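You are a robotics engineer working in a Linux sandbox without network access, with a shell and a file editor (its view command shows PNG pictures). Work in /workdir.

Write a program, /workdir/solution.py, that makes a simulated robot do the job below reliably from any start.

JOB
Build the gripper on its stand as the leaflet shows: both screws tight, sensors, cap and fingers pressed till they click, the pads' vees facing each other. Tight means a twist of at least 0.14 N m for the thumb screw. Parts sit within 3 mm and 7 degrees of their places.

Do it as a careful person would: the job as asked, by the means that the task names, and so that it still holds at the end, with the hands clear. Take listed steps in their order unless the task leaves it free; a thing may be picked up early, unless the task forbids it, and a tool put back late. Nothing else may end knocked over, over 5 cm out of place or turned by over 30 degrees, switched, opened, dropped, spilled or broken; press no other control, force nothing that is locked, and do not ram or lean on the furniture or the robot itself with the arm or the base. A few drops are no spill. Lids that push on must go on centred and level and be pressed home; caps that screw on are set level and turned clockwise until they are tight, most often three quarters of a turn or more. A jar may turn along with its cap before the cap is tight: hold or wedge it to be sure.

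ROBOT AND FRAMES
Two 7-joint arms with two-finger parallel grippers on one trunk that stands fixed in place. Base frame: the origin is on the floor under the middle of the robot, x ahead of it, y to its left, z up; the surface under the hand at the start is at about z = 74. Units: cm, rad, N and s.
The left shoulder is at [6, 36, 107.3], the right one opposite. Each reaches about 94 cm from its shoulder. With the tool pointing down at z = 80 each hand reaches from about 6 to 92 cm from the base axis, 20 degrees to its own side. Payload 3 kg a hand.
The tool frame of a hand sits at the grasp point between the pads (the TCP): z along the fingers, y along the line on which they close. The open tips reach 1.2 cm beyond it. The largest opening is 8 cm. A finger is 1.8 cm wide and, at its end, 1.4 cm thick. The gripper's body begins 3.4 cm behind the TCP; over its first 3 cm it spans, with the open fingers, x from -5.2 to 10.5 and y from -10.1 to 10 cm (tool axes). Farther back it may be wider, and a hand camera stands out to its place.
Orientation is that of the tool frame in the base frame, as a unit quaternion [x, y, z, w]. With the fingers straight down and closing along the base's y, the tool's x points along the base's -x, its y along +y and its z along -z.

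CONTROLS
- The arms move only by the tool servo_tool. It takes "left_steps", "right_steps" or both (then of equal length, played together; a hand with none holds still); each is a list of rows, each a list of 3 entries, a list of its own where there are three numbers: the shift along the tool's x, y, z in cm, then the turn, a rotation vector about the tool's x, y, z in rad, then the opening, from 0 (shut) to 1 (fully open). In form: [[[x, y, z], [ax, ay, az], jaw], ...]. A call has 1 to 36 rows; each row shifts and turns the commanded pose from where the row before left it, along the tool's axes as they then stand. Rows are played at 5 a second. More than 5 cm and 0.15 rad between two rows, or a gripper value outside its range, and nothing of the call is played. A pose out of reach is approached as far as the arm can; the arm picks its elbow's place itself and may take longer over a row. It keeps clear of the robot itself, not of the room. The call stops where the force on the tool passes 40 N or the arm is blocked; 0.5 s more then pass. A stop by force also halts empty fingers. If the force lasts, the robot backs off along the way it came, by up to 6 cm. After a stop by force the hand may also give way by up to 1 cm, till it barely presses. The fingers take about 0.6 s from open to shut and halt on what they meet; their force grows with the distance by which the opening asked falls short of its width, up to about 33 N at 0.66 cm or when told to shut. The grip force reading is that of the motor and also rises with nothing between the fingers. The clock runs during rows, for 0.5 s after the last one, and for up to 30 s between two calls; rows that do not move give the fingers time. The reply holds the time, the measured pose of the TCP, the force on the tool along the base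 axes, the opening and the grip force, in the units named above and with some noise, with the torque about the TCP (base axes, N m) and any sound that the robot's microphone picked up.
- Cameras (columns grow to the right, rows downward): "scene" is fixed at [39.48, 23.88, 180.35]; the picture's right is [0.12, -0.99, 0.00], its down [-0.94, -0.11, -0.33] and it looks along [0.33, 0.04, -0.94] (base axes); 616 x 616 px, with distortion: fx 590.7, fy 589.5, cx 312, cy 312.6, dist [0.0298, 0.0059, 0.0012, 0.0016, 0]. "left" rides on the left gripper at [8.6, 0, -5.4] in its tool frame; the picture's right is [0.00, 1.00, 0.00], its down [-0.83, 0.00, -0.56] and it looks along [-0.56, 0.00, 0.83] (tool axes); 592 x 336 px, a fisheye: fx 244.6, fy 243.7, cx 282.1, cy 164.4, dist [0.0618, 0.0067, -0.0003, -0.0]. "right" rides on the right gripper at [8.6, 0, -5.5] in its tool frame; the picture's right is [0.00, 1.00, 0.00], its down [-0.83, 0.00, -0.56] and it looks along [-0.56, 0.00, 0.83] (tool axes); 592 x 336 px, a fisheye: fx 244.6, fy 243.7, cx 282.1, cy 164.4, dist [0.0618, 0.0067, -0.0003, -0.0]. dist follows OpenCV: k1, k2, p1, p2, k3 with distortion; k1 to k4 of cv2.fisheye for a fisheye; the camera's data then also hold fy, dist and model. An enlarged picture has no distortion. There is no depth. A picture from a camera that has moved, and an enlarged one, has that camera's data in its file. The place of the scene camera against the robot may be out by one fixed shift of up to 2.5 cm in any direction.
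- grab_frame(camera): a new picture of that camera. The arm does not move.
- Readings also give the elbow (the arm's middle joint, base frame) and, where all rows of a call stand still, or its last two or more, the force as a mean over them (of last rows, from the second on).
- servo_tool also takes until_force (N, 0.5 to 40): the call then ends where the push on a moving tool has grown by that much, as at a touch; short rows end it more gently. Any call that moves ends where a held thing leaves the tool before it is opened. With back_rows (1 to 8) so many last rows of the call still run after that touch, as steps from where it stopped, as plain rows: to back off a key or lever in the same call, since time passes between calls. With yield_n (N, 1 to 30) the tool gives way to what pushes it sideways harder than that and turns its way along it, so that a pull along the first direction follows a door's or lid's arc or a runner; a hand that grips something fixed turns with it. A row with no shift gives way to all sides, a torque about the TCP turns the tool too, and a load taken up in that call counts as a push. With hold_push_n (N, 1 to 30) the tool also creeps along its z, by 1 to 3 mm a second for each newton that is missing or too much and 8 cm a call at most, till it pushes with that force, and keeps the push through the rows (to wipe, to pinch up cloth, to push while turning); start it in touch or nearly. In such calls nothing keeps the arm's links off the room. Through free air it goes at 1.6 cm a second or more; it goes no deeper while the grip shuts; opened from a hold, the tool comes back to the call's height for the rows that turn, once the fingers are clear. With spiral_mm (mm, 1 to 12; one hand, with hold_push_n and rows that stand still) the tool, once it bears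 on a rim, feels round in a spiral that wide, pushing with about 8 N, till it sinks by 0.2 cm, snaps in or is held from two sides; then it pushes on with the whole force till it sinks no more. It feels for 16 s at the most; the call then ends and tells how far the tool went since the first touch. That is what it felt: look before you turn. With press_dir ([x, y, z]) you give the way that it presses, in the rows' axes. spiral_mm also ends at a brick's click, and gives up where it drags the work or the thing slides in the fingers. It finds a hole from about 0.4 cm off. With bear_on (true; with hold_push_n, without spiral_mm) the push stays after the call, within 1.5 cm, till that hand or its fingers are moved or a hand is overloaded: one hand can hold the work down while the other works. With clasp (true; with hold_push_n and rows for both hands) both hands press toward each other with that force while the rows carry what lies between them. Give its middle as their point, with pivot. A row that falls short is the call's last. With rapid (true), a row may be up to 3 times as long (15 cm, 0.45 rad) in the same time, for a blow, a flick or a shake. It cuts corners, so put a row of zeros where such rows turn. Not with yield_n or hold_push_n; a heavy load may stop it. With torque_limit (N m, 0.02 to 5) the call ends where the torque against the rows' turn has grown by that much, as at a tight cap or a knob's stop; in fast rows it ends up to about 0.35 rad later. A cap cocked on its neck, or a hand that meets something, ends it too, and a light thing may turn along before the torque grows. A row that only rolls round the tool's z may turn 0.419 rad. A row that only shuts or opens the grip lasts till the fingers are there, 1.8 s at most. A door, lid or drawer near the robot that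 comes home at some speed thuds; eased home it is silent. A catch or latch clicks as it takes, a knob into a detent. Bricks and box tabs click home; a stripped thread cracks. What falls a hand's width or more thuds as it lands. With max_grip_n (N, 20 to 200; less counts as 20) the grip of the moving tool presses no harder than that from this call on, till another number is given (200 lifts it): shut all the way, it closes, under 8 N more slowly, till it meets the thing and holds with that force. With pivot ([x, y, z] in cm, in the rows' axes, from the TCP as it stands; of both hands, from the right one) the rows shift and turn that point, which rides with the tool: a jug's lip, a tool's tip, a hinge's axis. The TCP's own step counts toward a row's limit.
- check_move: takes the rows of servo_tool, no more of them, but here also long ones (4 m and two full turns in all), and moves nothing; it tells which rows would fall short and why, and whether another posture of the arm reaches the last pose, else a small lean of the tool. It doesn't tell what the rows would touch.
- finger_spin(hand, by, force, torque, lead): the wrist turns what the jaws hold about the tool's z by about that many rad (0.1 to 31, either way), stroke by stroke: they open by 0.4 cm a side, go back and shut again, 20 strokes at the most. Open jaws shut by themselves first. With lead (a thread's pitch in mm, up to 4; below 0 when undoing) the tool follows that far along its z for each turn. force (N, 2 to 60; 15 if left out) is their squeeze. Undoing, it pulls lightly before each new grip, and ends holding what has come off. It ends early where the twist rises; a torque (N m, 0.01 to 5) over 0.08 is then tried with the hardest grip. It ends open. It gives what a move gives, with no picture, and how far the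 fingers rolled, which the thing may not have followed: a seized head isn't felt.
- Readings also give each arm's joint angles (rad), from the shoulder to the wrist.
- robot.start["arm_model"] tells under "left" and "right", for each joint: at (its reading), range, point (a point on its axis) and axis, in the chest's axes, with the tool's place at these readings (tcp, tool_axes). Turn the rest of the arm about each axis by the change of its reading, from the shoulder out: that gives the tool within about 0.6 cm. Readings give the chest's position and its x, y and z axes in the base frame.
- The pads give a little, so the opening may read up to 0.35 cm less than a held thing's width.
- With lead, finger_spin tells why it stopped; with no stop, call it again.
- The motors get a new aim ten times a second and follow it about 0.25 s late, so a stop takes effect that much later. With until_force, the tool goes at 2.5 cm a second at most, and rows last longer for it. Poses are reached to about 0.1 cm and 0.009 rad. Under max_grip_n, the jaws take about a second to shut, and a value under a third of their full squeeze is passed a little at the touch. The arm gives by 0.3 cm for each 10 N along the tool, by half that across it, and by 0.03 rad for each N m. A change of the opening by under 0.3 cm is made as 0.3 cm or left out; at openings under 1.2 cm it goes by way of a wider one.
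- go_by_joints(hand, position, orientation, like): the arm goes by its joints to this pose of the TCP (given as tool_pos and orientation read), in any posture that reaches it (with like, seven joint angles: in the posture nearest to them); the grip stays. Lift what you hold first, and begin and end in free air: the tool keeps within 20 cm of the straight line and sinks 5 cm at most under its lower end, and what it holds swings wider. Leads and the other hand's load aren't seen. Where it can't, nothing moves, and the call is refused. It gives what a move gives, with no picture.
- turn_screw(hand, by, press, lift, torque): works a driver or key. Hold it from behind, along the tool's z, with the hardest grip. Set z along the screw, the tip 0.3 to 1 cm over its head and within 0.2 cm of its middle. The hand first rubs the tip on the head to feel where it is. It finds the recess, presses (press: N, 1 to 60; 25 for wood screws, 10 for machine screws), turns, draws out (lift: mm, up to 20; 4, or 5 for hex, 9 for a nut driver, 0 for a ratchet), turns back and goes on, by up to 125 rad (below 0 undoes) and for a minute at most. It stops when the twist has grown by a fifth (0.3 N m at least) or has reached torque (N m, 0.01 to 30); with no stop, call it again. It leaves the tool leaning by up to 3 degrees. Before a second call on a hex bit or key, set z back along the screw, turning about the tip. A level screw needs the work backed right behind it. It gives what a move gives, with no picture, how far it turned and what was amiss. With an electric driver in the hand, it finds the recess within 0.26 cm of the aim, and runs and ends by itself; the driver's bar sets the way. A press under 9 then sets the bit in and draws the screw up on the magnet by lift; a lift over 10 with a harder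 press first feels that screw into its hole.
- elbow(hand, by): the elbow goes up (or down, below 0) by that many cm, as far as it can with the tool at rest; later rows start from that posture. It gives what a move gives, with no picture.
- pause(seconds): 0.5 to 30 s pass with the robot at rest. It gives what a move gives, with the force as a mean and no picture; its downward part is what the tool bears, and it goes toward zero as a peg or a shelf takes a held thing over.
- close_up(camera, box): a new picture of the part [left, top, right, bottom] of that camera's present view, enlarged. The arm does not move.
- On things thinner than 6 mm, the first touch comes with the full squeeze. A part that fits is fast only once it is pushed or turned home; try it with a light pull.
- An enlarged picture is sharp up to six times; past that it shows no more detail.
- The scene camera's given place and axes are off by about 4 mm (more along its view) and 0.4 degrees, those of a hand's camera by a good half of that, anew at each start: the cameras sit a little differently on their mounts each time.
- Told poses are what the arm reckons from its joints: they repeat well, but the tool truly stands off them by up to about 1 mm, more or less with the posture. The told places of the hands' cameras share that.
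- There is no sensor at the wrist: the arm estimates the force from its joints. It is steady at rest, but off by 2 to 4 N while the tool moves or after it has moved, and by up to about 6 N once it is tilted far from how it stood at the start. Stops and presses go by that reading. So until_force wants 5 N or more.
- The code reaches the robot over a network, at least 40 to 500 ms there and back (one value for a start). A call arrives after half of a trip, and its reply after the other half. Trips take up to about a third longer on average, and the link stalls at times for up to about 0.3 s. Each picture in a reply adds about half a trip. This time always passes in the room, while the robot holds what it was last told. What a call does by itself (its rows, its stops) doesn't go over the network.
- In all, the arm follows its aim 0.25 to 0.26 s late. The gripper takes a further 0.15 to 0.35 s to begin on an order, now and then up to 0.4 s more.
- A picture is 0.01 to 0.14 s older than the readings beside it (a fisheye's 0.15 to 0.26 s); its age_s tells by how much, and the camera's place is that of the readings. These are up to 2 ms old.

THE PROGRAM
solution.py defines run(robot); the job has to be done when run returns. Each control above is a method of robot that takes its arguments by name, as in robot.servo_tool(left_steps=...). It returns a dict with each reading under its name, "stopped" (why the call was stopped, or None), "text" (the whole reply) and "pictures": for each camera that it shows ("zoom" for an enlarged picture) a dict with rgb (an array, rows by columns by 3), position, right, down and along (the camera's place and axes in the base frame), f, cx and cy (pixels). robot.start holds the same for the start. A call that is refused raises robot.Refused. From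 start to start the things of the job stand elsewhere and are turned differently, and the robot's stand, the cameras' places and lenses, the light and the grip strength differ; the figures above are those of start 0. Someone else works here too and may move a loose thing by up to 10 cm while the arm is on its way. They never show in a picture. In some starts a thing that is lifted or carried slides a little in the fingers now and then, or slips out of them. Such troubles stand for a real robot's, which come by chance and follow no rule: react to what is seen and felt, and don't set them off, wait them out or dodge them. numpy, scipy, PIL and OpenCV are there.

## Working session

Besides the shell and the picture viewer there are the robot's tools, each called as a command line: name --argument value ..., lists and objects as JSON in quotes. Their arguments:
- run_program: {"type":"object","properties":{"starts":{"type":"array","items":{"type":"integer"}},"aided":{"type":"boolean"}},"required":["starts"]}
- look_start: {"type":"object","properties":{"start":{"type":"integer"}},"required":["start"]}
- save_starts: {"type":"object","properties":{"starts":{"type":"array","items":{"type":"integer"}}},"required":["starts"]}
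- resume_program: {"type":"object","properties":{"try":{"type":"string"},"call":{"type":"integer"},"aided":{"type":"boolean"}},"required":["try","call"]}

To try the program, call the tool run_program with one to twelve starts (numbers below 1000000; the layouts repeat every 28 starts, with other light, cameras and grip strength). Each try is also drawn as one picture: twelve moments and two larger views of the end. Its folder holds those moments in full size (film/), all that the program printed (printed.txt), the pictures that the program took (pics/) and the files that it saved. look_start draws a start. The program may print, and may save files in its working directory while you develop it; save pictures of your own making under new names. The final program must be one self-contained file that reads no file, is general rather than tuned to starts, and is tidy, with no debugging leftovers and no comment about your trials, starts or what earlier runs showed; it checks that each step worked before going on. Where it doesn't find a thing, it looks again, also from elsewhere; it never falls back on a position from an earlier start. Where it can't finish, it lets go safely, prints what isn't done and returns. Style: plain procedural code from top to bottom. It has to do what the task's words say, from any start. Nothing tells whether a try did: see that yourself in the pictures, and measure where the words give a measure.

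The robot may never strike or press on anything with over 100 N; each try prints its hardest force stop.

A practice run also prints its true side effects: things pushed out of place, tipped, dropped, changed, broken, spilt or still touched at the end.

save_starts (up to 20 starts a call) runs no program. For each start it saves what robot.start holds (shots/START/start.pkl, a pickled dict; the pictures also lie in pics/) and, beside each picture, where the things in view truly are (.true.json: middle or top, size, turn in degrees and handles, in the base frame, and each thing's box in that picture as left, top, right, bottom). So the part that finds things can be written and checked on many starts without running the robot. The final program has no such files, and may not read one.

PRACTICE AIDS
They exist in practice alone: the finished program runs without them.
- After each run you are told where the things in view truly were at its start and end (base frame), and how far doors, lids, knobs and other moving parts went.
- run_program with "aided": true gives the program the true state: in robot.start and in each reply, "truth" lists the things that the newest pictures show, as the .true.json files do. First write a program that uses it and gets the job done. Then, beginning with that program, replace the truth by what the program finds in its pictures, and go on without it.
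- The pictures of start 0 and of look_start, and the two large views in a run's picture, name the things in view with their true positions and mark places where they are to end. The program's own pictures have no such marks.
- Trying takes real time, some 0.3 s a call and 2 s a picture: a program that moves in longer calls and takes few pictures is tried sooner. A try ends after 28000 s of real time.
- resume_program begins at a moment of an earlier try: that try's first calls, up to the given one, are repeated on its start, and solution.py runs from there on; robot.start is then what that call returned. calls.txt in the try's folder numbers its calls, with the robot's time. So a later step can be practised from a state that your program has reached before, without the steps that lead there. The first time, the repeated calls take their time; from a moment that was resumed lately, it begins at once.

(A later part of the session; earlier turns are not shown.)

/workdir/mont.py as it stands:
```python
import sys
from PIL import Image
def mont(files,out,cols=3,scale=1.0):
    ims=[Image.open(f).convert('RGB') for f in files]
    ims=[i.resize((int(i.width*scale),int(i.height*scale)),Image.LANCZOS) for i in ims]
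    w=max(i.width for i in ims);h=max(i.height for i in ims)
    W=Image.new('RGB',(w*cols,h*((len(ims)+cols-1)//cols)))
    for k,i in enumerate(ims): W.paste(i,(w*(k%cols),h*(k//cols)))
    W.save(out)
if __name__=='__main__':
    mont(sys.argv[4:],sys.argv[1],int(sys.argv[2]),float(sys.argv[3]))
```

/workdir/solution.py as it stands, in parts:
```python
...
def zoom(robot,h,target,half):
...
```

```bash
mkdir -p /workdir/src; cd /workdir; cat > src/10_geom.py <<'EOF'
import cv2
import numpy as np
from scipy import ndimage
from scipy.optimize import least_squares
from scipy.spatial.transform import Rotation

# ------------------------------------------------------------------ frames
# Poses are 4x4 matrices, lengths are in cm.

X, Y, Z = np.eye(3)


def frame(pos=(0, 0, 0), rot=None):
    pose = np.eye(4)
    pose[:3, 3] = pos
    if rot is not None:
        pose[:3, :3] = rot
    return pose


def shift(x=0.0, y=0.0, z=0.0):
    return frame((x, y, z))


def turn(axis, degrees):
    return frame(rot=Rotation.from_rotvec(np.radians(degrees) * np.asarray(axis, float)).as_matrix())


def twist(values):
    """Pose from a shift and a rotation vector."""
    return frame(values[:3], cv2.Rodrigues(np.array(values[3:6], float))[0])


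def rotvec(pose):
    return Rotation.from_matrix(pose[:3, :3]).as_rotvec()


def inv(pose):
    rot = pose[:3, :3].T
    return frame(-rot @ pose[:3, 3], rot)


def apply(pose, points):
    return np.asarray(points, float) @ pose[:3, :3].T + pose[:3, 3]


def unit(v):
    return v / np.maximum(np.linalg.norm(v, axis=-1, keepdims=True), 1e-9)


def angle_between(a, b):
    return np.degrees(np.arccos(np.clip(unit(a) @ unit(b), -1, 1)))


def heading(v):
    return np.degrees(np.arctan2(v[1], v[0]))


def wrap(degrees):
    return (degrees + 180) % 360 - 180


# ------------------------------------------------------------------ shapes
# A shape is a set of convex solids, with points sampled along its edges and over its faces.


def rect(dx, dy, z, x=0.0, y=0.0):
    return np.array([[x + sx * dx / 2, y + sy * dy / 2, z] for sx, sy in ((-1, -1), (1, -1), (1, 1), (-1, 1))])


def circle(radius, z, x=0.0, y=0.0):
    a = np.linspace(0, 2 * np.pi, 36, endpoint=False)
    return np.c_[x + radius * np.cos(a), y + radius * np.sin(a), np.full(36, z)]


def box(colour, dx, dy, z0, z1, x=0.0, y=0.0):
    return colour, [rect(dx, dy, z0, x, y), rect(dx, dy, z1, x, y)]


def rod(colour, radius, z0, z1, below=0.0, above=0.0, x=0.0, y=0.0):
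    """Cylinder with optional chamfers."""
    profile = [(radius - below, z0)] * bool(below) + [(radius, z0 + below), (radius, z1 - above)]
    profile += [(radius - above, z1)] * bool(above)
    return colour, [circle(r, z, x, y) for r, z in profile]


def edge_samples(a, b, left, right, step):
    """Rows of point, tangent and the normals of the two faces that meet there."""
    n = int(np.ceil(np.linalg.norm(b - a) / step))
    s = (np.arange(n)[:, None] + 0.5) / n
    return np.c_[a + s * (b - a), np.tile(np.r_[unit(b - a), left, right], (n, 1))]


def inside(planes, points, margin=0.0):
    return (points @ planes[:, :3].T - planes[:, 3] < margin).all(1)


def make_shape(lofts, rims=(), step=0.137):
    """lofts: (colour, rings from the bottom up); rims: (outline, normal) of holes and marks on a face."""
    solids, edges = [], []
    for colour, rings in lofts:
        rings = np.array(rings, float)
        levels, n = rings.shape[:2]
        sides = unit(np.cross(np.roll(rings, -1, 1)[:-1] - rings[:-1], rings[1:] - rings[:-1]))
        normals = np.concatenate([np.tile(-Z, (1, n, 1)), sides, np.tile(Z, (1, n, 1))])
        planes = np.c_[sides.reshape(-1, 3), (sides * rings[:-1]).sum(2).ravel()]
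        planes = np.vstack([planes, np.r_[-Z, -rings[0, 0, 2]], np.r_[Z, rings[-1, 0, 2]]])
        solids.append({"colour": colour, "planes": planes, "corners": rings.reshape(-1, 3)})
        for k in range(levels):
            for i in range(n):
                edges.append(edge_samples(rings[k, i], rings[k, (i + 1) % n], normals[k, i], normals[k + 1, i], step))
                if k + 1 < levels:
                    edges.append(edge_samples(rings[k, i], rings[k + 1, i], sides[k, i - 1], sides[k, i], step))
    edges = np.vstack(edges)
    seam = np.zeros(len(edges), bool)
    for solid in solids:
        p, a, b = edges[:, :3], 0.02 * edges[:, 6:9], 0.02 * edges[:, 9:]
        across = inside(solid["planes"], p + a - b, -0.005) | inside(solid["planes"], p - a + b, -0.005)
        seam |= across & ~inside(solid["planes"], p + a + b)
    edges = edges[~seam]
    sharp = (edges[:, 6:9] * edges[:, 9:]).sum(1) < 0.9
    marks = [edge_samples(a, b, normal, normal, step) for rim, normal in rims for a, b in zip(rim, np.roll(rim, -1, 0))]
    edges = np.vstack([edges] + marks)
    corners = np.vstack([solid["corners"] for solid in solids])
    middle = (corners.min(0) + corners.max(0)) / 2
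    return {"solids": solids, "edges": edges, "sharp": np.r_[sharp, np.ones(len(edges) - len(sharp), bool)],
            "corners": corners, "middle": middle, "radius": np.linalg.norm(corners - middle, axis=1).max()}


def ray_entry(planes, eye, points, shrink=0.0):
    """Share of the way from eye to each point at which a convex solid is entered (inf if it is missed)."""
    slope = (points - eye) @ planes[:, :3].T
    room = planes[:, 3] - shrink - planes[:, :3] @ eye
    with np.errstate(divide="ignore", invalid="ignore"):
        t = room / slope
    enter = np.where(slope < 0, t, -np.inf).max(1)
    leave = np.where(slope >= 0, t, np.inf).min(1)
    return np.where((enter < leave) & (leave > 0), enter, np.inf)


def hidden(shape, pose, eye, points):
    """Which points (base frame) the shape hides from the eye."""
    result = np.zeros(len(points), bool)
    middle, rays = apply(pose, shape["middle"]) - eye, unit(points - eye)
    near = np.linalg.norm(np.cross(rays, middle), axis=1) < shape["radius"]
    if near.any():
        back = inv(pose)
        for solid in shape["solids"]:
            result[near] |= ray_entry(solid["planes"], apply(back, eye), apply(back, points[near]), 0.02) < 1
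    return result


def visible_edges(shape, pose, eye, others=()):
    """Indices of the edge samples seen from eye, and which of them lie on an outline."""
    edges = shape["edges"]
    view = unit(apply(inv(pose), eye) - edges[:, :3])
    a, b = (view * edges[:, 6:9]).sum(1), (view * edges[:, 9:]).sum(1)
    outline = (a > 0) != (b > 0)
    index = np.nonzero(outline | (shape["sharp"] & (np.minimum(a, b) > 0.12)))[0]
    for other, place in [(shape, pose), *others]:
        index = index[~hidden(other, place, eye, apply(pose, edges[index, :3]))]
    return index, outline[index]


# ------------------------------------------------------------------ pictures
# A view holds a picture without distortion: pose (of the camera), f, centre and rgb.


def project(view, points):
    local = apply(inv(view["pose"]), points)
    return view["f"] * local[..., :2] / np.maximum(local[..., 2:], 1e-3) + view["centre"]


def back_project(view, pixels, height):
    pixels = np.asarray(pixels, float)
    rays = np.concatenate([(pixels - view["centre"]) / view["f"], np.ones(pixels.shape[:-1] + (1,))], -1)
    rays, eye = rays @ view["pose"][:3, :3].T, view["pose"][:3, 3]
    return eye + rays * (height - eye[2]) / np.minimum(rays[..., 2:], -1e-3)


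def sample(image, pixels):
    pixels = np.asarray(pixels, np.float32)
    return cv2.remap(image, pixels[..., 0], pixels[..., 1], cv2.INTER_LINEAR, borderMode=cv2.BORDER_REPLICATE)


def in_picture(view, pixels, border=3):
    height, width = view["rgb"].shape[:2]
    return ((pixels > border) & (pixels < [width - 1 - border, height - 1 - border])).all(-1)


def make_view(picture):
    axes = np.c_[picture["right"], picture["down"], picture["along"]]
    rgb = np.asarray(picture["rgb"], np.float32)
    return {"pose": frame(picture["position"], Rotation.from_matrix(axes).as_matrix()), "f": picture["f"],
            "centre": np.array([picture["cx"], picture["cy"]]) - 0.5, "rgb": rgb,
            "tone": cv2.GaussianBlur(np.sqrt(rgb + 4) * 16, (0, 0), 0.9)}


def match_edges(view, shape, pose, reach, others=()):
    """For each visible edge sample, the best edge of the picture within reach (pixels) across it."""
    index, outline = visible_edges(shape, pose, view["pose"][:3, 3], others)
    edges = shape["edges"][index]
    pixels = project(view, apply(pose, edges[:, :3]))
    along = project(view, apply(pose, edges[:, :3] + 0.01 * edges[:, 3:6])) - pixels
    keep = in_picture(view, pixels, reach / 2 + 3)
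    index, outline, pixels, along = index[keep], outline[keep], pixels[keep], unit(along[keep])
    across = np.c_[-along[:, 1], along[:, 0]]
    match = {"index": index, "outline": outline, "across": across, "found": pixels, "strength": np.zeros(len(index))}
    if not len(index):
        return match
    steps = np.arange(-np.ceil(reach) - 2, np.ceil(reach) + 3)
    line = pixels[:, None] + steps[None, :, None] * across[:, None]
    strips = [sample(view["tone"], line + s * along[:, None]) for s in (-2.0, 0.0, 2.0)]
    profile = sum(strips) / 3
    slope = np.linalg.norm(profile[:, 2:] - profile[:, :-2], axis=2) / 2
    lengthwise = np.linalg.norm(strips[2] - strips[0], axis=2)[:, 2:-2] / 4
    before, peak, after, steps = slope[:, :-2], slope[:, 1:-1], slope[:, 2:], steps[2:-2]
    clear = np.maximum(peak - 1.5 * lengthwise, 0) * ((peak >= before) & (peak > after))
    best = np.argmax(np.sqrt(np.minimum(clear, 20)) * np.exp(-0.7 * (steps / reach) ** 2), 1)
    before, peak, after, clear = (a[np.arange(len(best)), best] for a in (before, peak, after, clear))
    offset = steps[best] + np.clip(0.5 * (after - before) / np.maximum(2 * peak - before - after, 1e-6), -0.5, 0.5)
    match.update(found=pixels + offset[:, None] * across, strength=clear)
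    return match


def edge_errors(view, shape, pose, match):
    pixels = project(view, apply(pose, shape["edges"][match["index"], :3]))
    return ((pixels - match["found"]) * match["across"]).sum(1)


def edge_weights(match):
    return np.clip((match["strength"] - 0.8) / 5, 0, 1) * np.where(match["outline"], 1.0, 0.6)


def robust_solve(errors, weights, values, prior, scale, rounds=5):
    """Gauss-Newton steps on errors(values) in pixels, with outliers faded and a prior spread round zero."""
    base = errors(values)
    slopes = np.stack([(errors(values + 1e-5 * e) - base) / 1e-5 for e in np.eye(len(values))], 1)
    step = np.zeros(len(values))
    for k in range(rounds):
        w = weights / (1 + ((base + slopes @ step) / (scale * (1 + 2 * 0.4 ** k))) ** 2) ** 2 / (4 + scale ** 2)
        step = -np.linalg.solve(slopes.T @ (slopes * w[:, None]) + np.diag(prior ** -2.0),
                                slopes.T @ (w * base) + values / prior ** 2)
    return values + step
EOF
cat > measure.py <<'EOF'
import pickle,sys
exec(open('src/10_geom.py').read())
from PIL import Image
def draw(view,items,scale=1):
    im=np.ascontiguousarray(view['rgb'].clip(0,255).astype(np.uint8))
    if scale!=1: im=cv2.resize(im,None,fx=scale,fy=scale,interpolation=cv2.INTER_CUBIC)
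    for shape,pose in items:
        idx,o=visible_edges(shape,pose,view['pose'][:3,3],[i for i in items if i[1] is not pose])
        for p,oo in zip(project(view,apply(pose,shape['edges'][idx,:3])),o):
            p=(p+.5)*scale-.5
            if abs(p).max()<5000: cv2.circle(im,(int(p[0]*16),int(p[1]*16)),14,(0,255,255) if oo else (255,0,255),-1,cv2.LINE_AA,4)
    return im
def tile(ims,out,cols,s):
    W=Image.new('RGB',(s*cols,s*((len(ims)+cols-1)//cols)))
    for i,im in enumerate(ims):
        W.paste(Image.fromarray(im).resize((s,s),Image.LANCZOS),(s*(i%cols),s*(i//cols)))
    W.save(out)
def holes(r,z,a,b): return [(circle(r,z,sx*a,sy*b),Z) for sx in(-1,1) for sy in(-1,1)]
M={}
M['gripper housing']=(lambda a,b,r,sl,sw,d,br: make_shape([box('g',11,5.6,0,4.8)],holes(r,4.8,a,b)+[(rect(sl,sw,4.8),Z)],0.237),[4.4,2.0,.45,9.4,2.6,1.5,1.2],(81.6,56,-125,0))
M['cover plate']=(lambda a,b,r,wx,wl,ww,cr,h: make_shape([box('g',11,5.6,0,h)],holes(r,h,a,b)+[(rect(wl,ww,h,s*wx),Z) for s in(-1,1)]+[(circle(cr,h),Z)],0.237),[4.4,2.0,.5,2.9,2.3,1.7,.57,.5],(65.5,51.6,-71,0))
M['stand']=(lambda l,w,h,px,pr,ph: make_shape([box('o',l,w,0,h)]+[rod('m',pr,h,h+ph,0,.12,s*px) for s in(-1,1)],(),0.237),[13,7.6,3,3,.4,.7],(71,24,-90,0))
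M['brass bush']=(lambda r,h,ri: make_shape([rod('b',r,0,h)],[(circle(ri,h),Z)]),[1.2,1,.62],(71.6,36.9,0,0))
M['steel piston']=(lambda r,h,rr,hh,c: make_shape([rod('m',r,0,h),rod('m',rr,h,hh,0,c)]),[1,.75,.5,3.6,.12],(78.2,12.5,0,0))
M['red wedge']=(lambda l,w,h,lt,r: make_shape([('r',[rect(l,w,0),rect(lt,w,h)])],[(circle(r,h),Z)]),[3.2,2.4,1.3,1.7,.52],(81,19.4,98,0))
M['base jaw']=(lambda x0,x1,x2,w,h,bl,bw,bh,p,ph: make_shape([('k',[rect(x1-x0,w,0,(x0+x1)/2),rect(x2-x0,w,h,(x0+x2)/2)]),box('k',bl,bw,h,bh),box('m',p,p,bh,ph)]),[-1.85,1.1,1.85,2.5,1.35,1.4,1.4,2.0,.95,3.3],(74.3,6.9,-61+180,0))
def pad(x0,xv,x1,w,h): return make_shape([('p',[[[x0,0,z],[xv,0,z],[x1,w/2,z],[x0,w/2,z]] for z in(0,h)]),('p',[[[x0,-w/2,z],[x1,-w/2,z],[xv,0,z],[x0,0,z]] for z in(0,h)])])
M['orange vee pad']=(lambda xv,x1,w,h: pad(-1,xv,x1,w,h),[.45,1,2.2,1.8],(59.2,-7.1,48,0))
M['grease cap']=(lambda r,h,c: make_shape([rod('g',r,0,h,0,c)]),[.8,1.2,.13],(66.7,-11,0,2.6))
M['yellow sensor']=(lambda r,h,rr,hh,c: make_shape([rod('m',r,0,h,.1),rod('y',rr,h,hh,0,c)]),[.38,2,.65,3.8,.13],(80.4,6.8,68,90))
M['thumb screw']=(lambda r,h,r1,h1,r2,h2: make_shape([rod('m',r,0,h,.1),rod('m',r1,h,h1),rod('m',r2,h1,h2,0,0)]),[.38,1.1,.62,2.6,.9,3.9],(64.5,18.2,-64,81))
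M['blue finger']=(lambda w,h,w1,w2,h1,p,h2: make_shape([box('b',w,w,0,h),('b',[rect(w1,w1,h),rect(w2,w2,h1)]),box('b',p,p,h1,h2)]),[2,1.8,1.92,1.5,4.8,.9,5.9],(73.3,-14.1,-70,94))
if __name__=='__main__':
    D=pickle.load(open('runs/006_start0/D.pkl','rb'))
    ims=[]
    for name in sys.argv[1:]:
        name=[k for k in M if name in k][0]
        f,d,(x,y,yaw,t)=M[name]; d=np.array(d,float); sh=f(*d)
        views=[make_view(D[k]) for k in D if k[0]==name]
        if t<10: P=shift(x,y,74+t)@turn(Z,yaw)
        else:
            dirn={'yellow sensor':-110,'thumb screw':175,'blue finger':-85}[name]
            P=shift(x,y,{'yellow sensor':74.65,'thumb screw':74.7,'blue finger':74.9}[name])@turn(Z,dirn)@turn(Y,t)@shift(*-sh['middle'])
        for v in views: ims.append(draw(v,[(sh,P)]))
    tile(ims,'pics/m0.png',6,330)
EOF
python3 measure.py hous cover stand bush pist wedge jaw pad sensor screw finger cap
```

```text
(no output)
```

View /workdir/pics/m0.png

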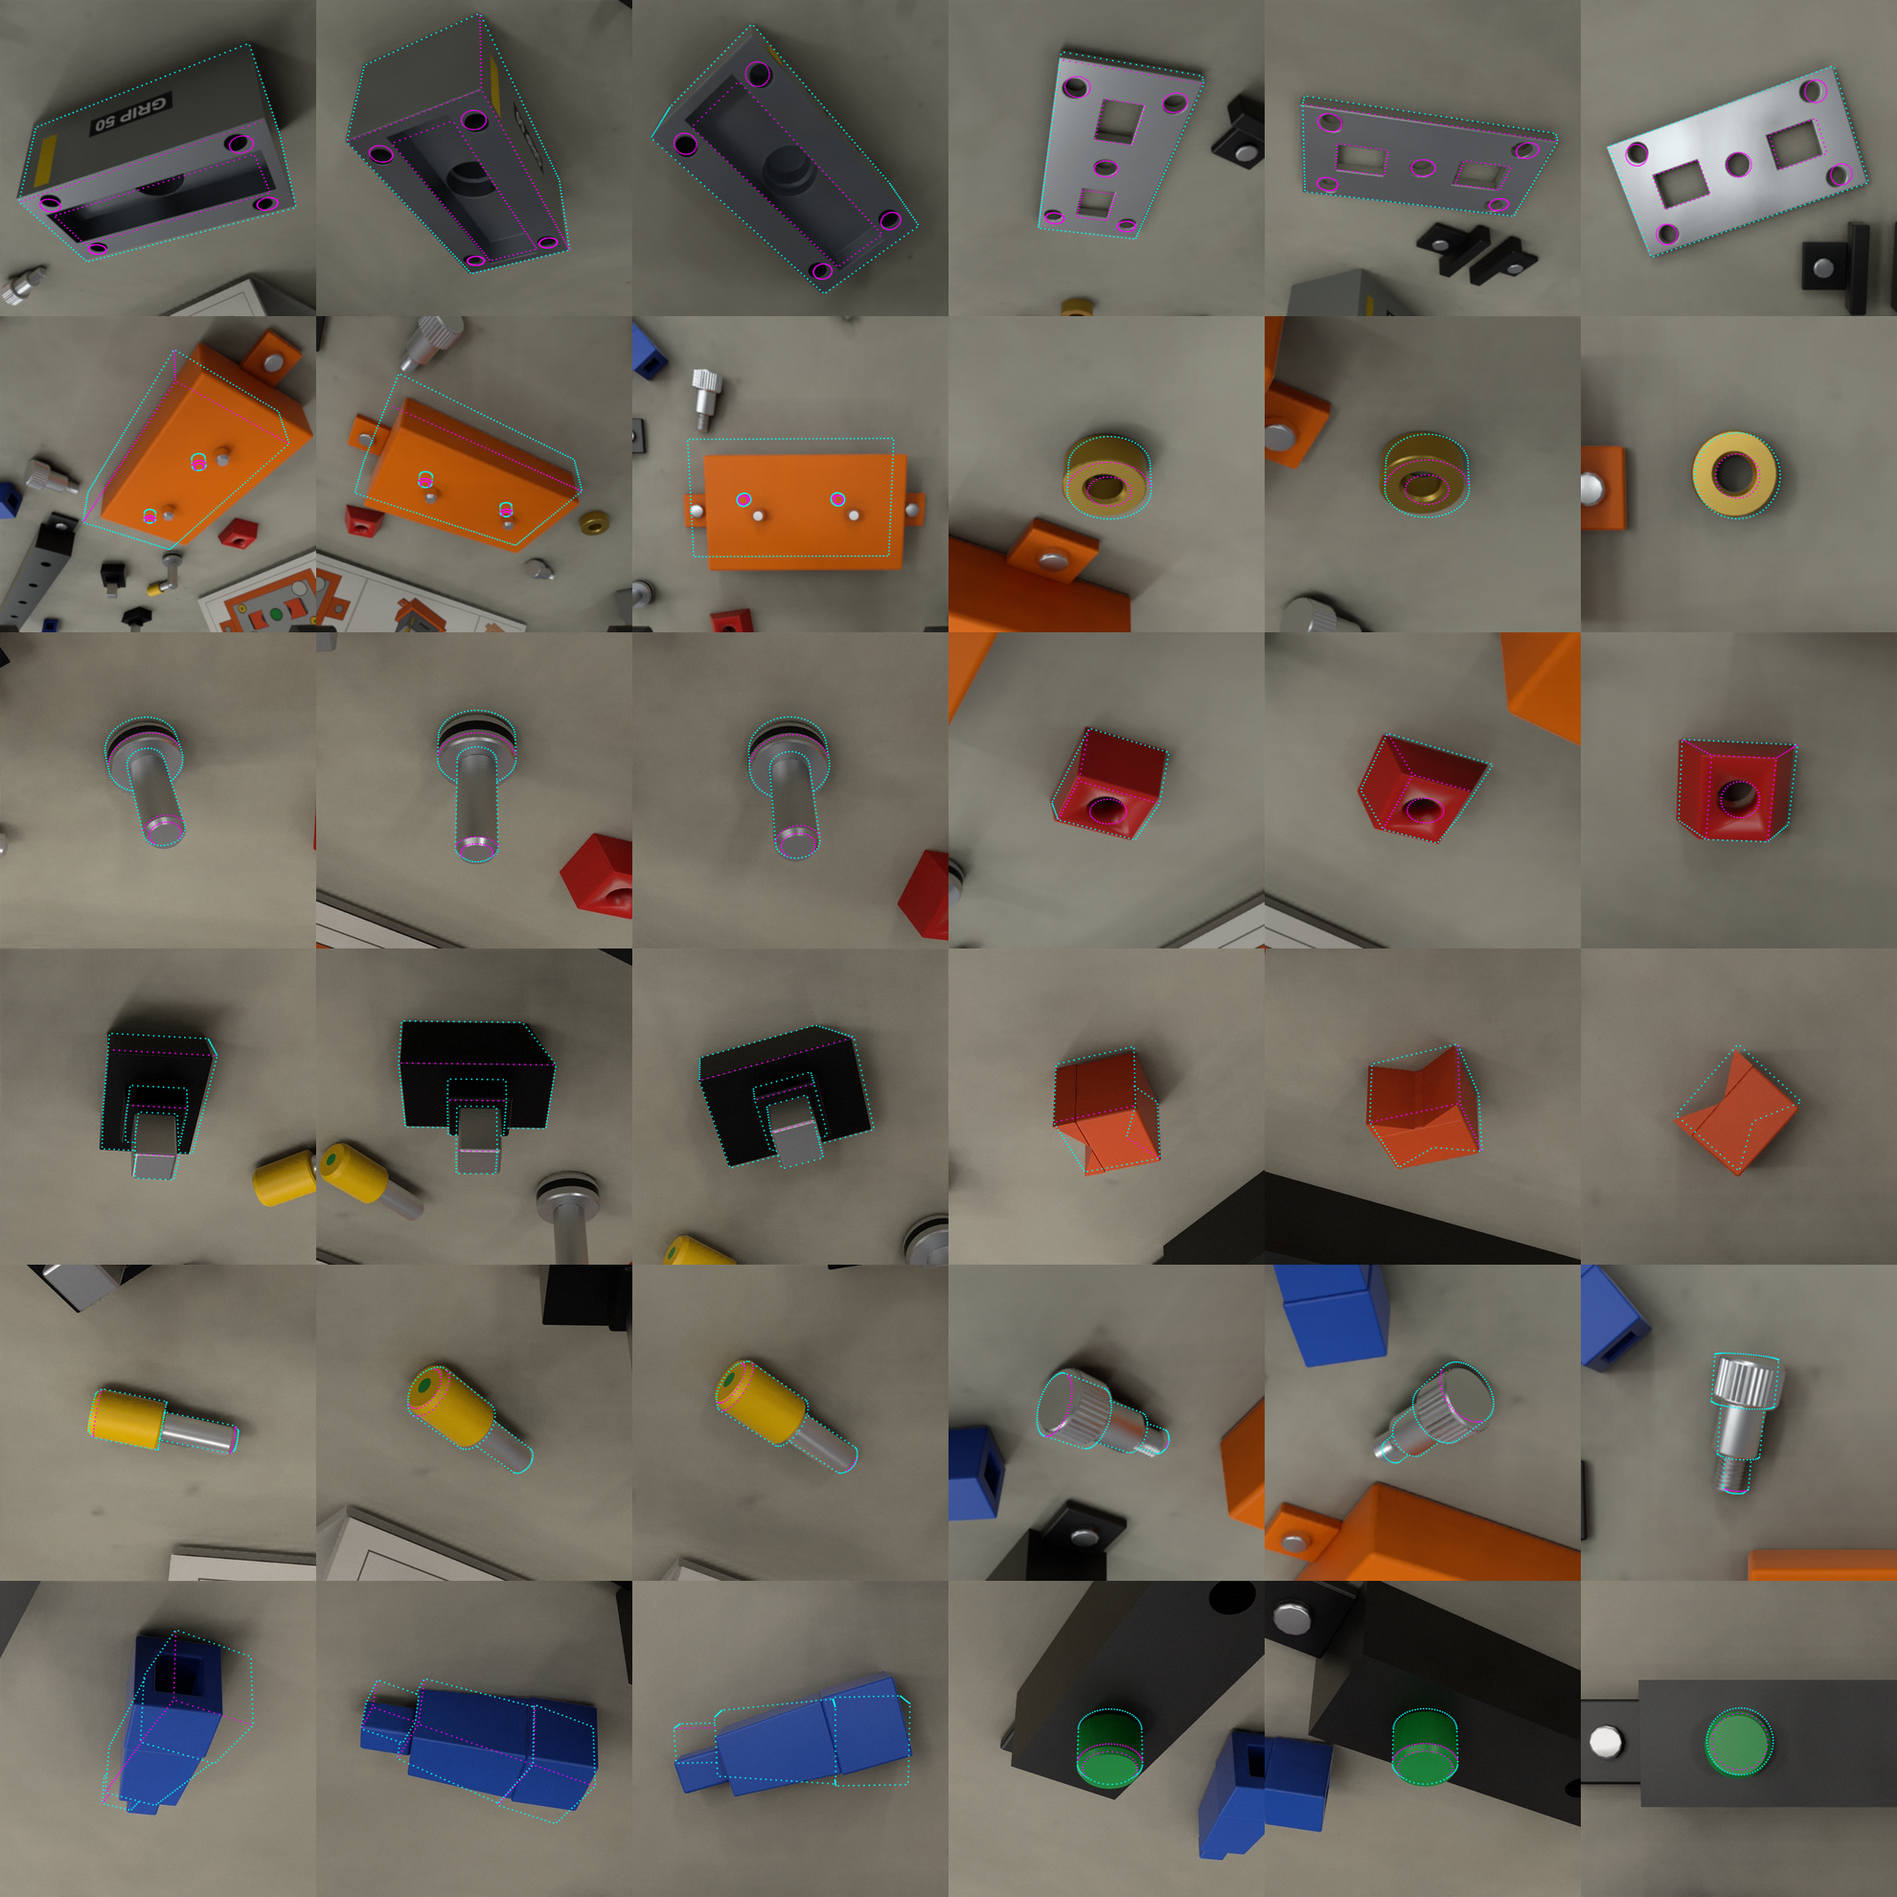

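```bash
cd /workdir; sed -i 's/(71,24,-90,0)/(72,25,-90,0)/; s/(59.2,-7.1,48,0)/(59.2,-7.1,228,0)/; s/'"'blue finger':-85"'/'"'blue finger':-70"'/' measure.py; python3 - <<'EOF'
s=open('/workdir/measure.py').read()
s=s.replace("        for v in views: ims.append(draw(v,[(sh,P)]))\n","""        nd=len(d); nv=len(views); d=d+0.0007
        val=np.zeros(nd+6+6*nv)
        pr=np.r_[np.full(nd,.15),.3,.3,.05 if t<10 else .1,[.002,.002,.1] if t<10 else [.05,.05,.05],np.tile([.08,.08,.05,.003,.003,.003],nv)]
        C=P@shift(*sh['middle'])
        def unpack(val):
            s=f(*(d+val[:nd])); Pp=shift(*C[:3,3])@twist(val[nd:nd+6])@shift(*-C[:3,3])@P
            return s,Pp,[dict(v,pose=v['pose']@twist(val[nd+6+6*i:nd+12+6*i])) for i,v in enumerate(views)]
        for reach in (14,10,6,4,3,3):
            s,Pp,vs=unpack(val); ms=[match_edges(v,s,Pp,reach) for v in vs]
            cache={}
            def err(val):
                k=tuple(val[:nd])
                if k not in cache: cache[k]=f(*(d+val[:nd]))
                s=cache[k]; Pp=shift(*C[:3,3])@twist(val[nd:nd+6])@shift(*-C[:3,3])@P
                vs=[dict(v,pose=v['pose']@twist(val[nd+6+6*i:nd+12+6*i])) for i,v in enumerate(views)]
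                return np.concatenate([edge_errors(v,s,Pp,m) for v,m in zip(vs,ms)])
            val=robust_solve(err,np.concatenate([edge_weights(m) for m in ms]),val,pr,reach/3)
        s,Pp,vs=unpack(val)
        print(name,dict(zip(f.__code__.co_varnames,np.round(d+val[:nd],2).tolist())),np.round(Pp[:3,3],2),round(angle_between(Pp[:3,2],Z),1),np.round(np.median(abs(err(val))),2))
        ims.append(draw(vs[1],[(s,Pp)]))
""").replace("tile(ims,'pics/m0.png',6,330)","tile(ims,'pics/m0.png',4,450)")
open('/workdir/measure.py','w').write(s)
EOF
time python3 measure.py hous cover stand bush pist wedge jaw pad sensor screw finger cap
```

```text
gripper housing {'a': 4.2, 'b': 2.05, 'r': 0.43, 'sl': 9.97, 'sw': 2.59, 'd': 1.5, 'br': 1.2} [81.51 56.04 74.05] 0.0 0.24
cover plate {'a': 4.22, 'b': 2.06, 'r': 0.48, 'wx': 2.82, 'wl': 2.25, 'ww': 1.69, 'cr': 0.56, 'h': 0.52} [65.49 51.56 73.97] 0.0 0.3
stand {'l': 13.03, 'w': 7.58, 'h': 2.84, 'px': 3.03, 'pr': 0.42, 'ph': 0.92} [72.05 24.94 74.01] 0.0 0.37
brass bush {'r': 1.17, 'h': 1.05, 'ri': 0.64} [71.53 36.81 73.98] 0.0 0.24
steel piston {'r': 1.01, 'h': 0.44, 'rr': 0.51, 'hh': 3.51, 'c': 0.1} [78.36 12.56 74.  ] 0.0 0.3
red wedge {'l': 3.18, 'w': 2.39, 'h': 1.27, 'lt': 2.0, 'r': 0.53} [81.01 19.37 74.  ] 0.0 0.28
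base jaw {'x0': -1.89, 'x1': 1.13, 'x2': 1.75, 'w': 2.45, 'h': 1.34, 'bl': 1.46, 'bw': 1.41, 'bh': 2.05, 'p': 1.0, 'ph': 3.28} [74.25  6.92 74.01] 0.0 0.31
orange vee pad {'xv': 0.44, 'x1': 1.05, 'w': 2.2, 'h': 1.77} [59.3  -7.15 74.01] 0.0 0.31
yellow sensor {'r': 0.4, 'h': 2.04, 'rr': 0.63, 'hh': 3.81, 'c': 0.1} [81.11  8.52 74.66] 90.2 0.4
thumb screw {'r': 0.39, 'h': 1.24, 'r1': 0.66, 'h1': 2.77, 'r2': 0.92, 'h2': 3.88} [66.43 17.76 74.37] 80.3 0.59
blue finger {'w': 1.97, 'h': 1.83, 'w1': 1.88, 'w2': 1.58, 'h1': 4.61, 'p': 0.86, 'h2': 5.91} [ 72.29 -11.38  75.13] 94.1 0.31
grease cap {'r': 0.81, 'h': 1.15, 'c': 0.1} [ 66.75 -11.03  76.62] 0.0 0.3
real	0m5.993s
user	0m7.368s
sys	0m0.144s
```

View /workdir/pics/m0.png

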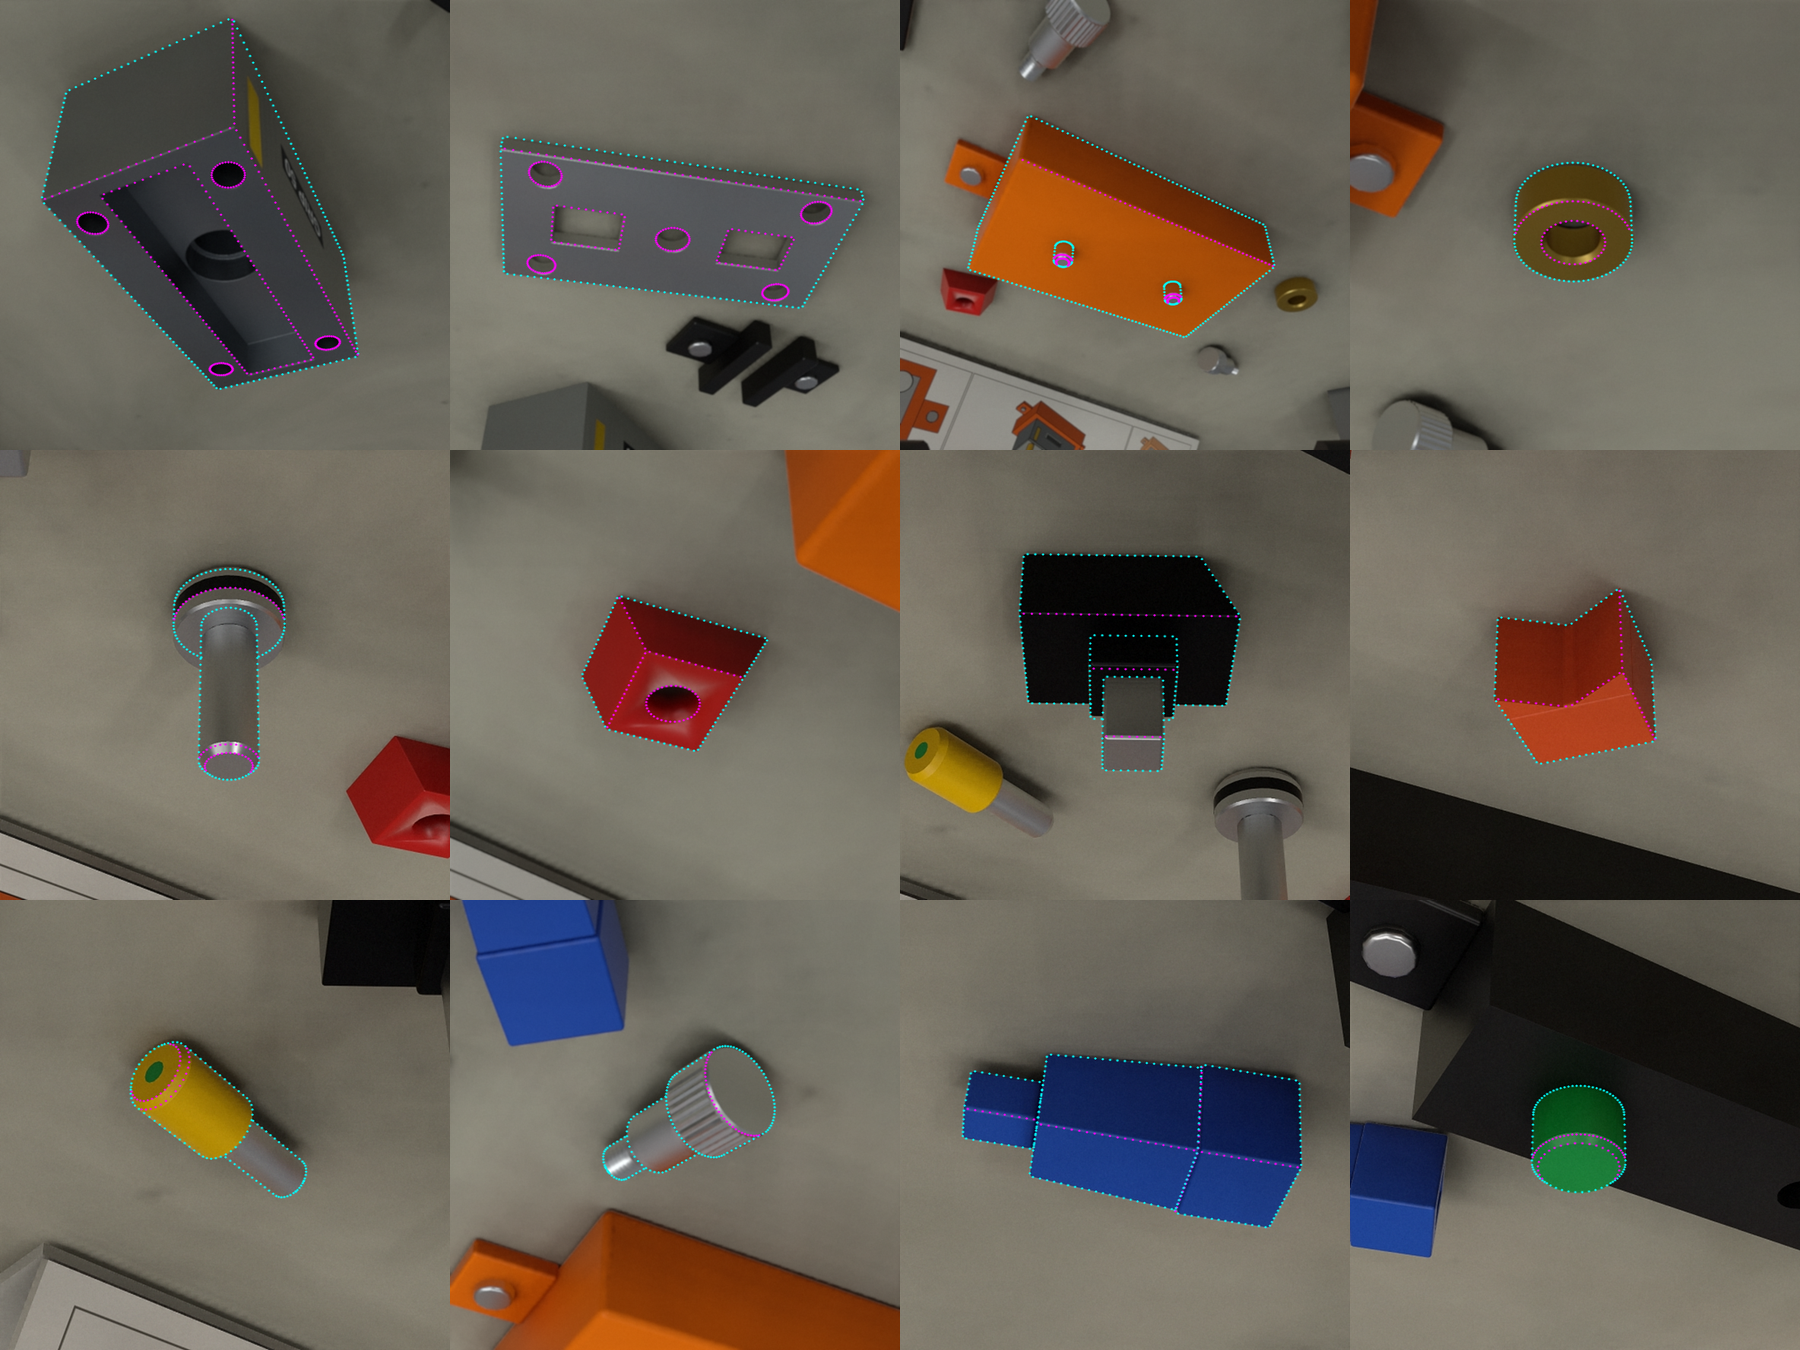

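```bash
cd /workdir
cat > build.sh <<'EOF'
#!/bin/bash
cd /workdir
if [ -n "$1" ]; then cat $(ls src/[1-8]*.py) $@ > solution.py; else cat src/*.py > solution.py; fi
python3 -c "import ast;ast.parse(open('solution.py').read())"
EOF
chmod +x build.sh
cat > src/20_parts.py <<'EOF'


# ------------------------------------------------------------------ the parts
# Each has its origin in the middle of its foot, and z up as it sits in the gripper.

CORNERS = [(sx * 4.2, sy * 2.05) for sx in (-1, 1) for sy in (-1, 1)]
SHAPES = {
    "stand": make_shape([box("orange", 13, 7.6, 0, 2.9)]
                        + [rod("metal", 0.4, 2.9, 3.8, above=0.12, x=x) for x in (-3, 3)]
                        + [box("orange", 2.2, 2.4, 0, 0.3, x) for x in (-7.6, 7.6)], step=0.237),
    "housing": make_shape([box("grey", 11, 5.6, 0, 4.8)],
                          [(circle(0.43, 4.8, x, y), Z) for x, y in CORNERS] + [(rect(10, 2.6, 4.8), Z)], 0.237),
    "piston": make_shape([rod("metal", 1.0, 0, 0.8), rod("metal", 0.5, 0.8, 3.55, above=0.1)],
                         []),
    "bush": make_shape([rod("brass", 1.18, 0, 1.0)], [(circle(0.63, 1.0), Z), (circle(0.63, 0), -Z)]),
    "wedge": make_shape([("red", [rect(3.2, 2.4, 0), rect(2.0, 2.4, 1.3)])], [(circle(0.53, 1.3), Z)]),
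    "jaw": make_shape([("black", [rect(3.03, 2.46, 0, -0.385), rect(3.66, 2.46, 1.35, -0.07)]),
                       box("black", 1.45, 1.41, 1.35, 2.05), box("metal", 1.0, 1.0, 2.05, 3.3)]),
    "cover": make_shape([box("metal", 11, 5.6, 0, 0.5)],
                        [(rim, normal) for z, normal in ((0.5, Z), (0, -Z))
                         for rim in [circle(0.48, z, x, y) for x, y in CORNERS]
                         + [circle(0.56, z), rect(2.25, 1.7, z, -2.8), rect(2.25, 1.7, z, 2.8)]], 0.237),
    "screw": make_shape([rod("metal", 0.39, 0, 1.2, below=0.1), rod("metal", 0.66, 1.2, 2.75),
                         rod("metal", 0.91, 2.75, 3.9)]),
    "cap": make_shape([rod("green", 0.54, 0, 0.4), rod("green", 0.8, 0.4, 1.58, above=0.1)]),
    "sensor": make_shape([rod("metal", 0.4, 0, 2.02, below=0.1), rod("yellow", 0.64, 2.02, 3.8, above=0.1)]),
    "finger": make_shape([box("blue", 1.98, 1.98, 0, 1.82), ("blue", [rect(1.89, 1.89, 1.82), rect(1.58, 1.58, 4.6)]),
                          box("blue", 0.87, 0.87, 4.6, 5.9)], [(rect(1.1, 1.1, 0), -Z)]),
    "pad": make_shape([("coral", [[[-1, 0, z], [0.44, 0, z], [1.04, 1.1, z], [-1, 1.1, z]] for z in (0, 1.78)]),
                       ("coral", [[[-1, -1.1, z], [1.04, -1.1, z], [0.44, 0, z], [-1, 0, z]] for z in (0, 1.78)])]),
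}
EOF
cat > src/30_motion.py <<'EOF'


# ------------------------------------------------------------------ the arms

HANDS = ("left", "right")
SIDE = {"left": 1, "right": -1}
DOWN = frame(rot=np.diag([-1.0, 1.0, -1.0]))
link = {}
arms = {hand: {} for hand in HANDS}


def call(name, **arguments):
    """Use a control and keep the readings that it gives."""
    reply = getattr(link["robot"], name)(**arguments)
    keep_readings(reply)
    return reply


def keep_readings(reply):
    for hand, arm in arms.items():
        if hand + "_tool_pos" in reply:
            arm["pose"] = frame(reply[hand + "_tool_pos"], Rotation.from_quat(reply[hand + "_orientation"]).as_matrix())
            arm["force"] = np.array(reply[hand + "_ft_force"])
            arm["width"] = reply[hand + "_gripper_width"]
            arm["joints"] = np.array(reply[hand + "_joint angles"])
            arm["elbow"] = np.array(reply[hand + "_elbow"])


def tool_pose(pos, yaw, pitch=0.0):
    """Fingers down; at yaw 0 the camera is on the robot's side, and a positive pitch raises it."""
    return frame(pos) @ turn(Z, yaw) @ DOWN @ turn(Y, pitch)


def rows_through(start, poses, opening, step=4.0, swing=0.14):
    rows = []
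    for goal in poses:
        change = rotvec(inv(start) @ goal)
        way = goal[:3, 3] - start[:3, 3]
        n = int(max(1, np.ceil(np.linalg.norm(way) / step), np.ceil(np.linalg.norm(change) / swing)))
        for k in range(n):
            axes = start[:3, :3] @ Rotation.from_rotvec(change * k / n).as_matrix()
            rows.append([(axes.T @ way / n).tolist(), (change / n).tolist(), float(np.clip(opening / 8, 0, 1))])
        start = goal
    return rows


def move(hand, poses, opening=None, step=4.0, rest=0, **options):
    """Move through the poses; returns the last reply."""
    arm = arms[hand]
    if opening is not None:
        arm["opening"] = opening
    rows = rows_through(arm["aim"], poses + poses[-1:] * rest, arm["opening"], step)
    for k in range(0, len(rows), 36):
        reply = call("servo_tool", **{hand + "_steps": rows[k:k + 36]}, **options)
        if reply["stopped"]:
            break
    off = inv(poses[-1]) @ arm["pose"]
    arrived = np.linalg.norm(off[:3, 3]) < 0.6 and np.linalg.norm(rotvec(off)) < 0.05
    arm["aim"] = poses[-1] if arrived and not reply["stopped"] and "hold_push_n" not in options else arm["pose"]
    return reply


def grip(hand, opening, rest=0):
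    return move(hand, [arms[hand]["aim"]], opening, rest=rest)
EOF
cat > ex_common.py <<'EOF'


import pickle
def begin(robot):
    link['robot']=robot; keep_readings(robot.start)
    for h,a in arms.items(): a['aim']=a['pose']; a['opening']=8 if a['width']>7 else 0
    if 'truth' in robot.start: link['truth']=robot.start['truth']
STD=('t:','left_tool','left_ori','left_ft','left_wr','left_gr','left_joint ','left_elb','right_tool','right_ori','right_ft','right_wr','right_gr','right_joint ','right_elb','chest','left joints','right joints')
def say(tag,h,r):
    a=arms[h]
    print(tag,np.round(a['pose'][:3,3],2),'F',a['force'],'T',r.get(h+'_wrist_torque'),'w',a['width'],r.get(h+'_gripper_force'),r['stopped'],[l for l in r['text'].split('\n') if not l.startswith(STD)])
def tru(name):
    r=call('grab_frame',camera='scene'); link['truth']=r['truth']
    print('   TRUTH',[(t['centre'],t['yaw'],t['tilt']) for t in r['truth'] if name in t['name']])
def snap(h,box=(200,160,366,326)):
    return call('close_up',camera=h,box=list(box))
def up(P,d): return shift(z=d)@P
def goto(h,P,opening=None,z=92):
    a=arms[h]['aim']; 
    return move(h,[up(a,max(0,z-a[2,3])),up(P,max(0,z-P[2,3])),P],opening)
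def xpick(h,P,o):
    goto(h,up(P,3),o); say('down',h,move(h,[P],step=1,until_force=8)); say('grip',h,grip(h,0,2))
    say('lift',h,move(h,[up(P,4)],step=1))
EOF
cat > ex.py <<'EOF'
def run(robot):
    begin(robot); h='left'
    goto('right',tool_pose([45,-35,100],0))
    xpick(h,tool_pose([81.55,56.03,74+4.8-0.6],55),8)
    P=tool_pose([72,25,76.9+4.8-0.6],-90)
    move(h,[up(arms[h]['aim'],6),tool_pose([72,35,90],0),up(P,6),up(P,2)]); snap(h,(120,60,440,336))
    say('ins',h,move(h,[up(P,-0.5)],step=.3,until_force=8))
    say('open',h,grip(h,8)); move(h,[up(P,8)]); tru('hous')
    # piston
    xpick(h,tool_pose([78.3,12.55,74+3.55+0.1],0),3); snap(h)
    P=tool_pose([72,25,81.7],0); goto(h,up(P,4.5)); snap(h)
    say('ins',h,move(h,[up(P,-1)],step=.3,until_force=8)); snap(h); tru('pist')
    say('open',h,grip(h,2)); move(h,[up(P,8)]); tru('pist')
    move(h,[tool_pose([73,25,90],0,20)],8); snap(h,(200,130,366,296))
    xpick(h,tool_pose([71.55,36.85,74+0.4+1.2],0),4); snap(h)
    goto(h,up(P,4.5)); snap(h)
    say('ins',h,move(h,[up(P,-1.5)],step=.3,until_force=8)); snap(h); tru('bush')
    say('open',h,grip(h,3.2)); move(h,[up(P,8)]); tru('bush')
    move(h,[tool_pose([73,25,90],0,20)],8); snap(h,(200,130,366,296))
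EOF
./build.sh ex_common.py ex.py; cat > last.sh <<'EOF'
#!/bin/bash
d=$(ls -d /workdir/runs/* | tail -1); cut -c1-${1:-260} $d/printed.txt
python3 /workdir/mont.py /workdir/pics/m0.png ${2:-4} ${3:-0.7} $(ls $d/pics/*zoom.png | tail -${4:-16}) 2>/dev/null
EOF
chmod +x last.sh
```

```text
(no output)
```

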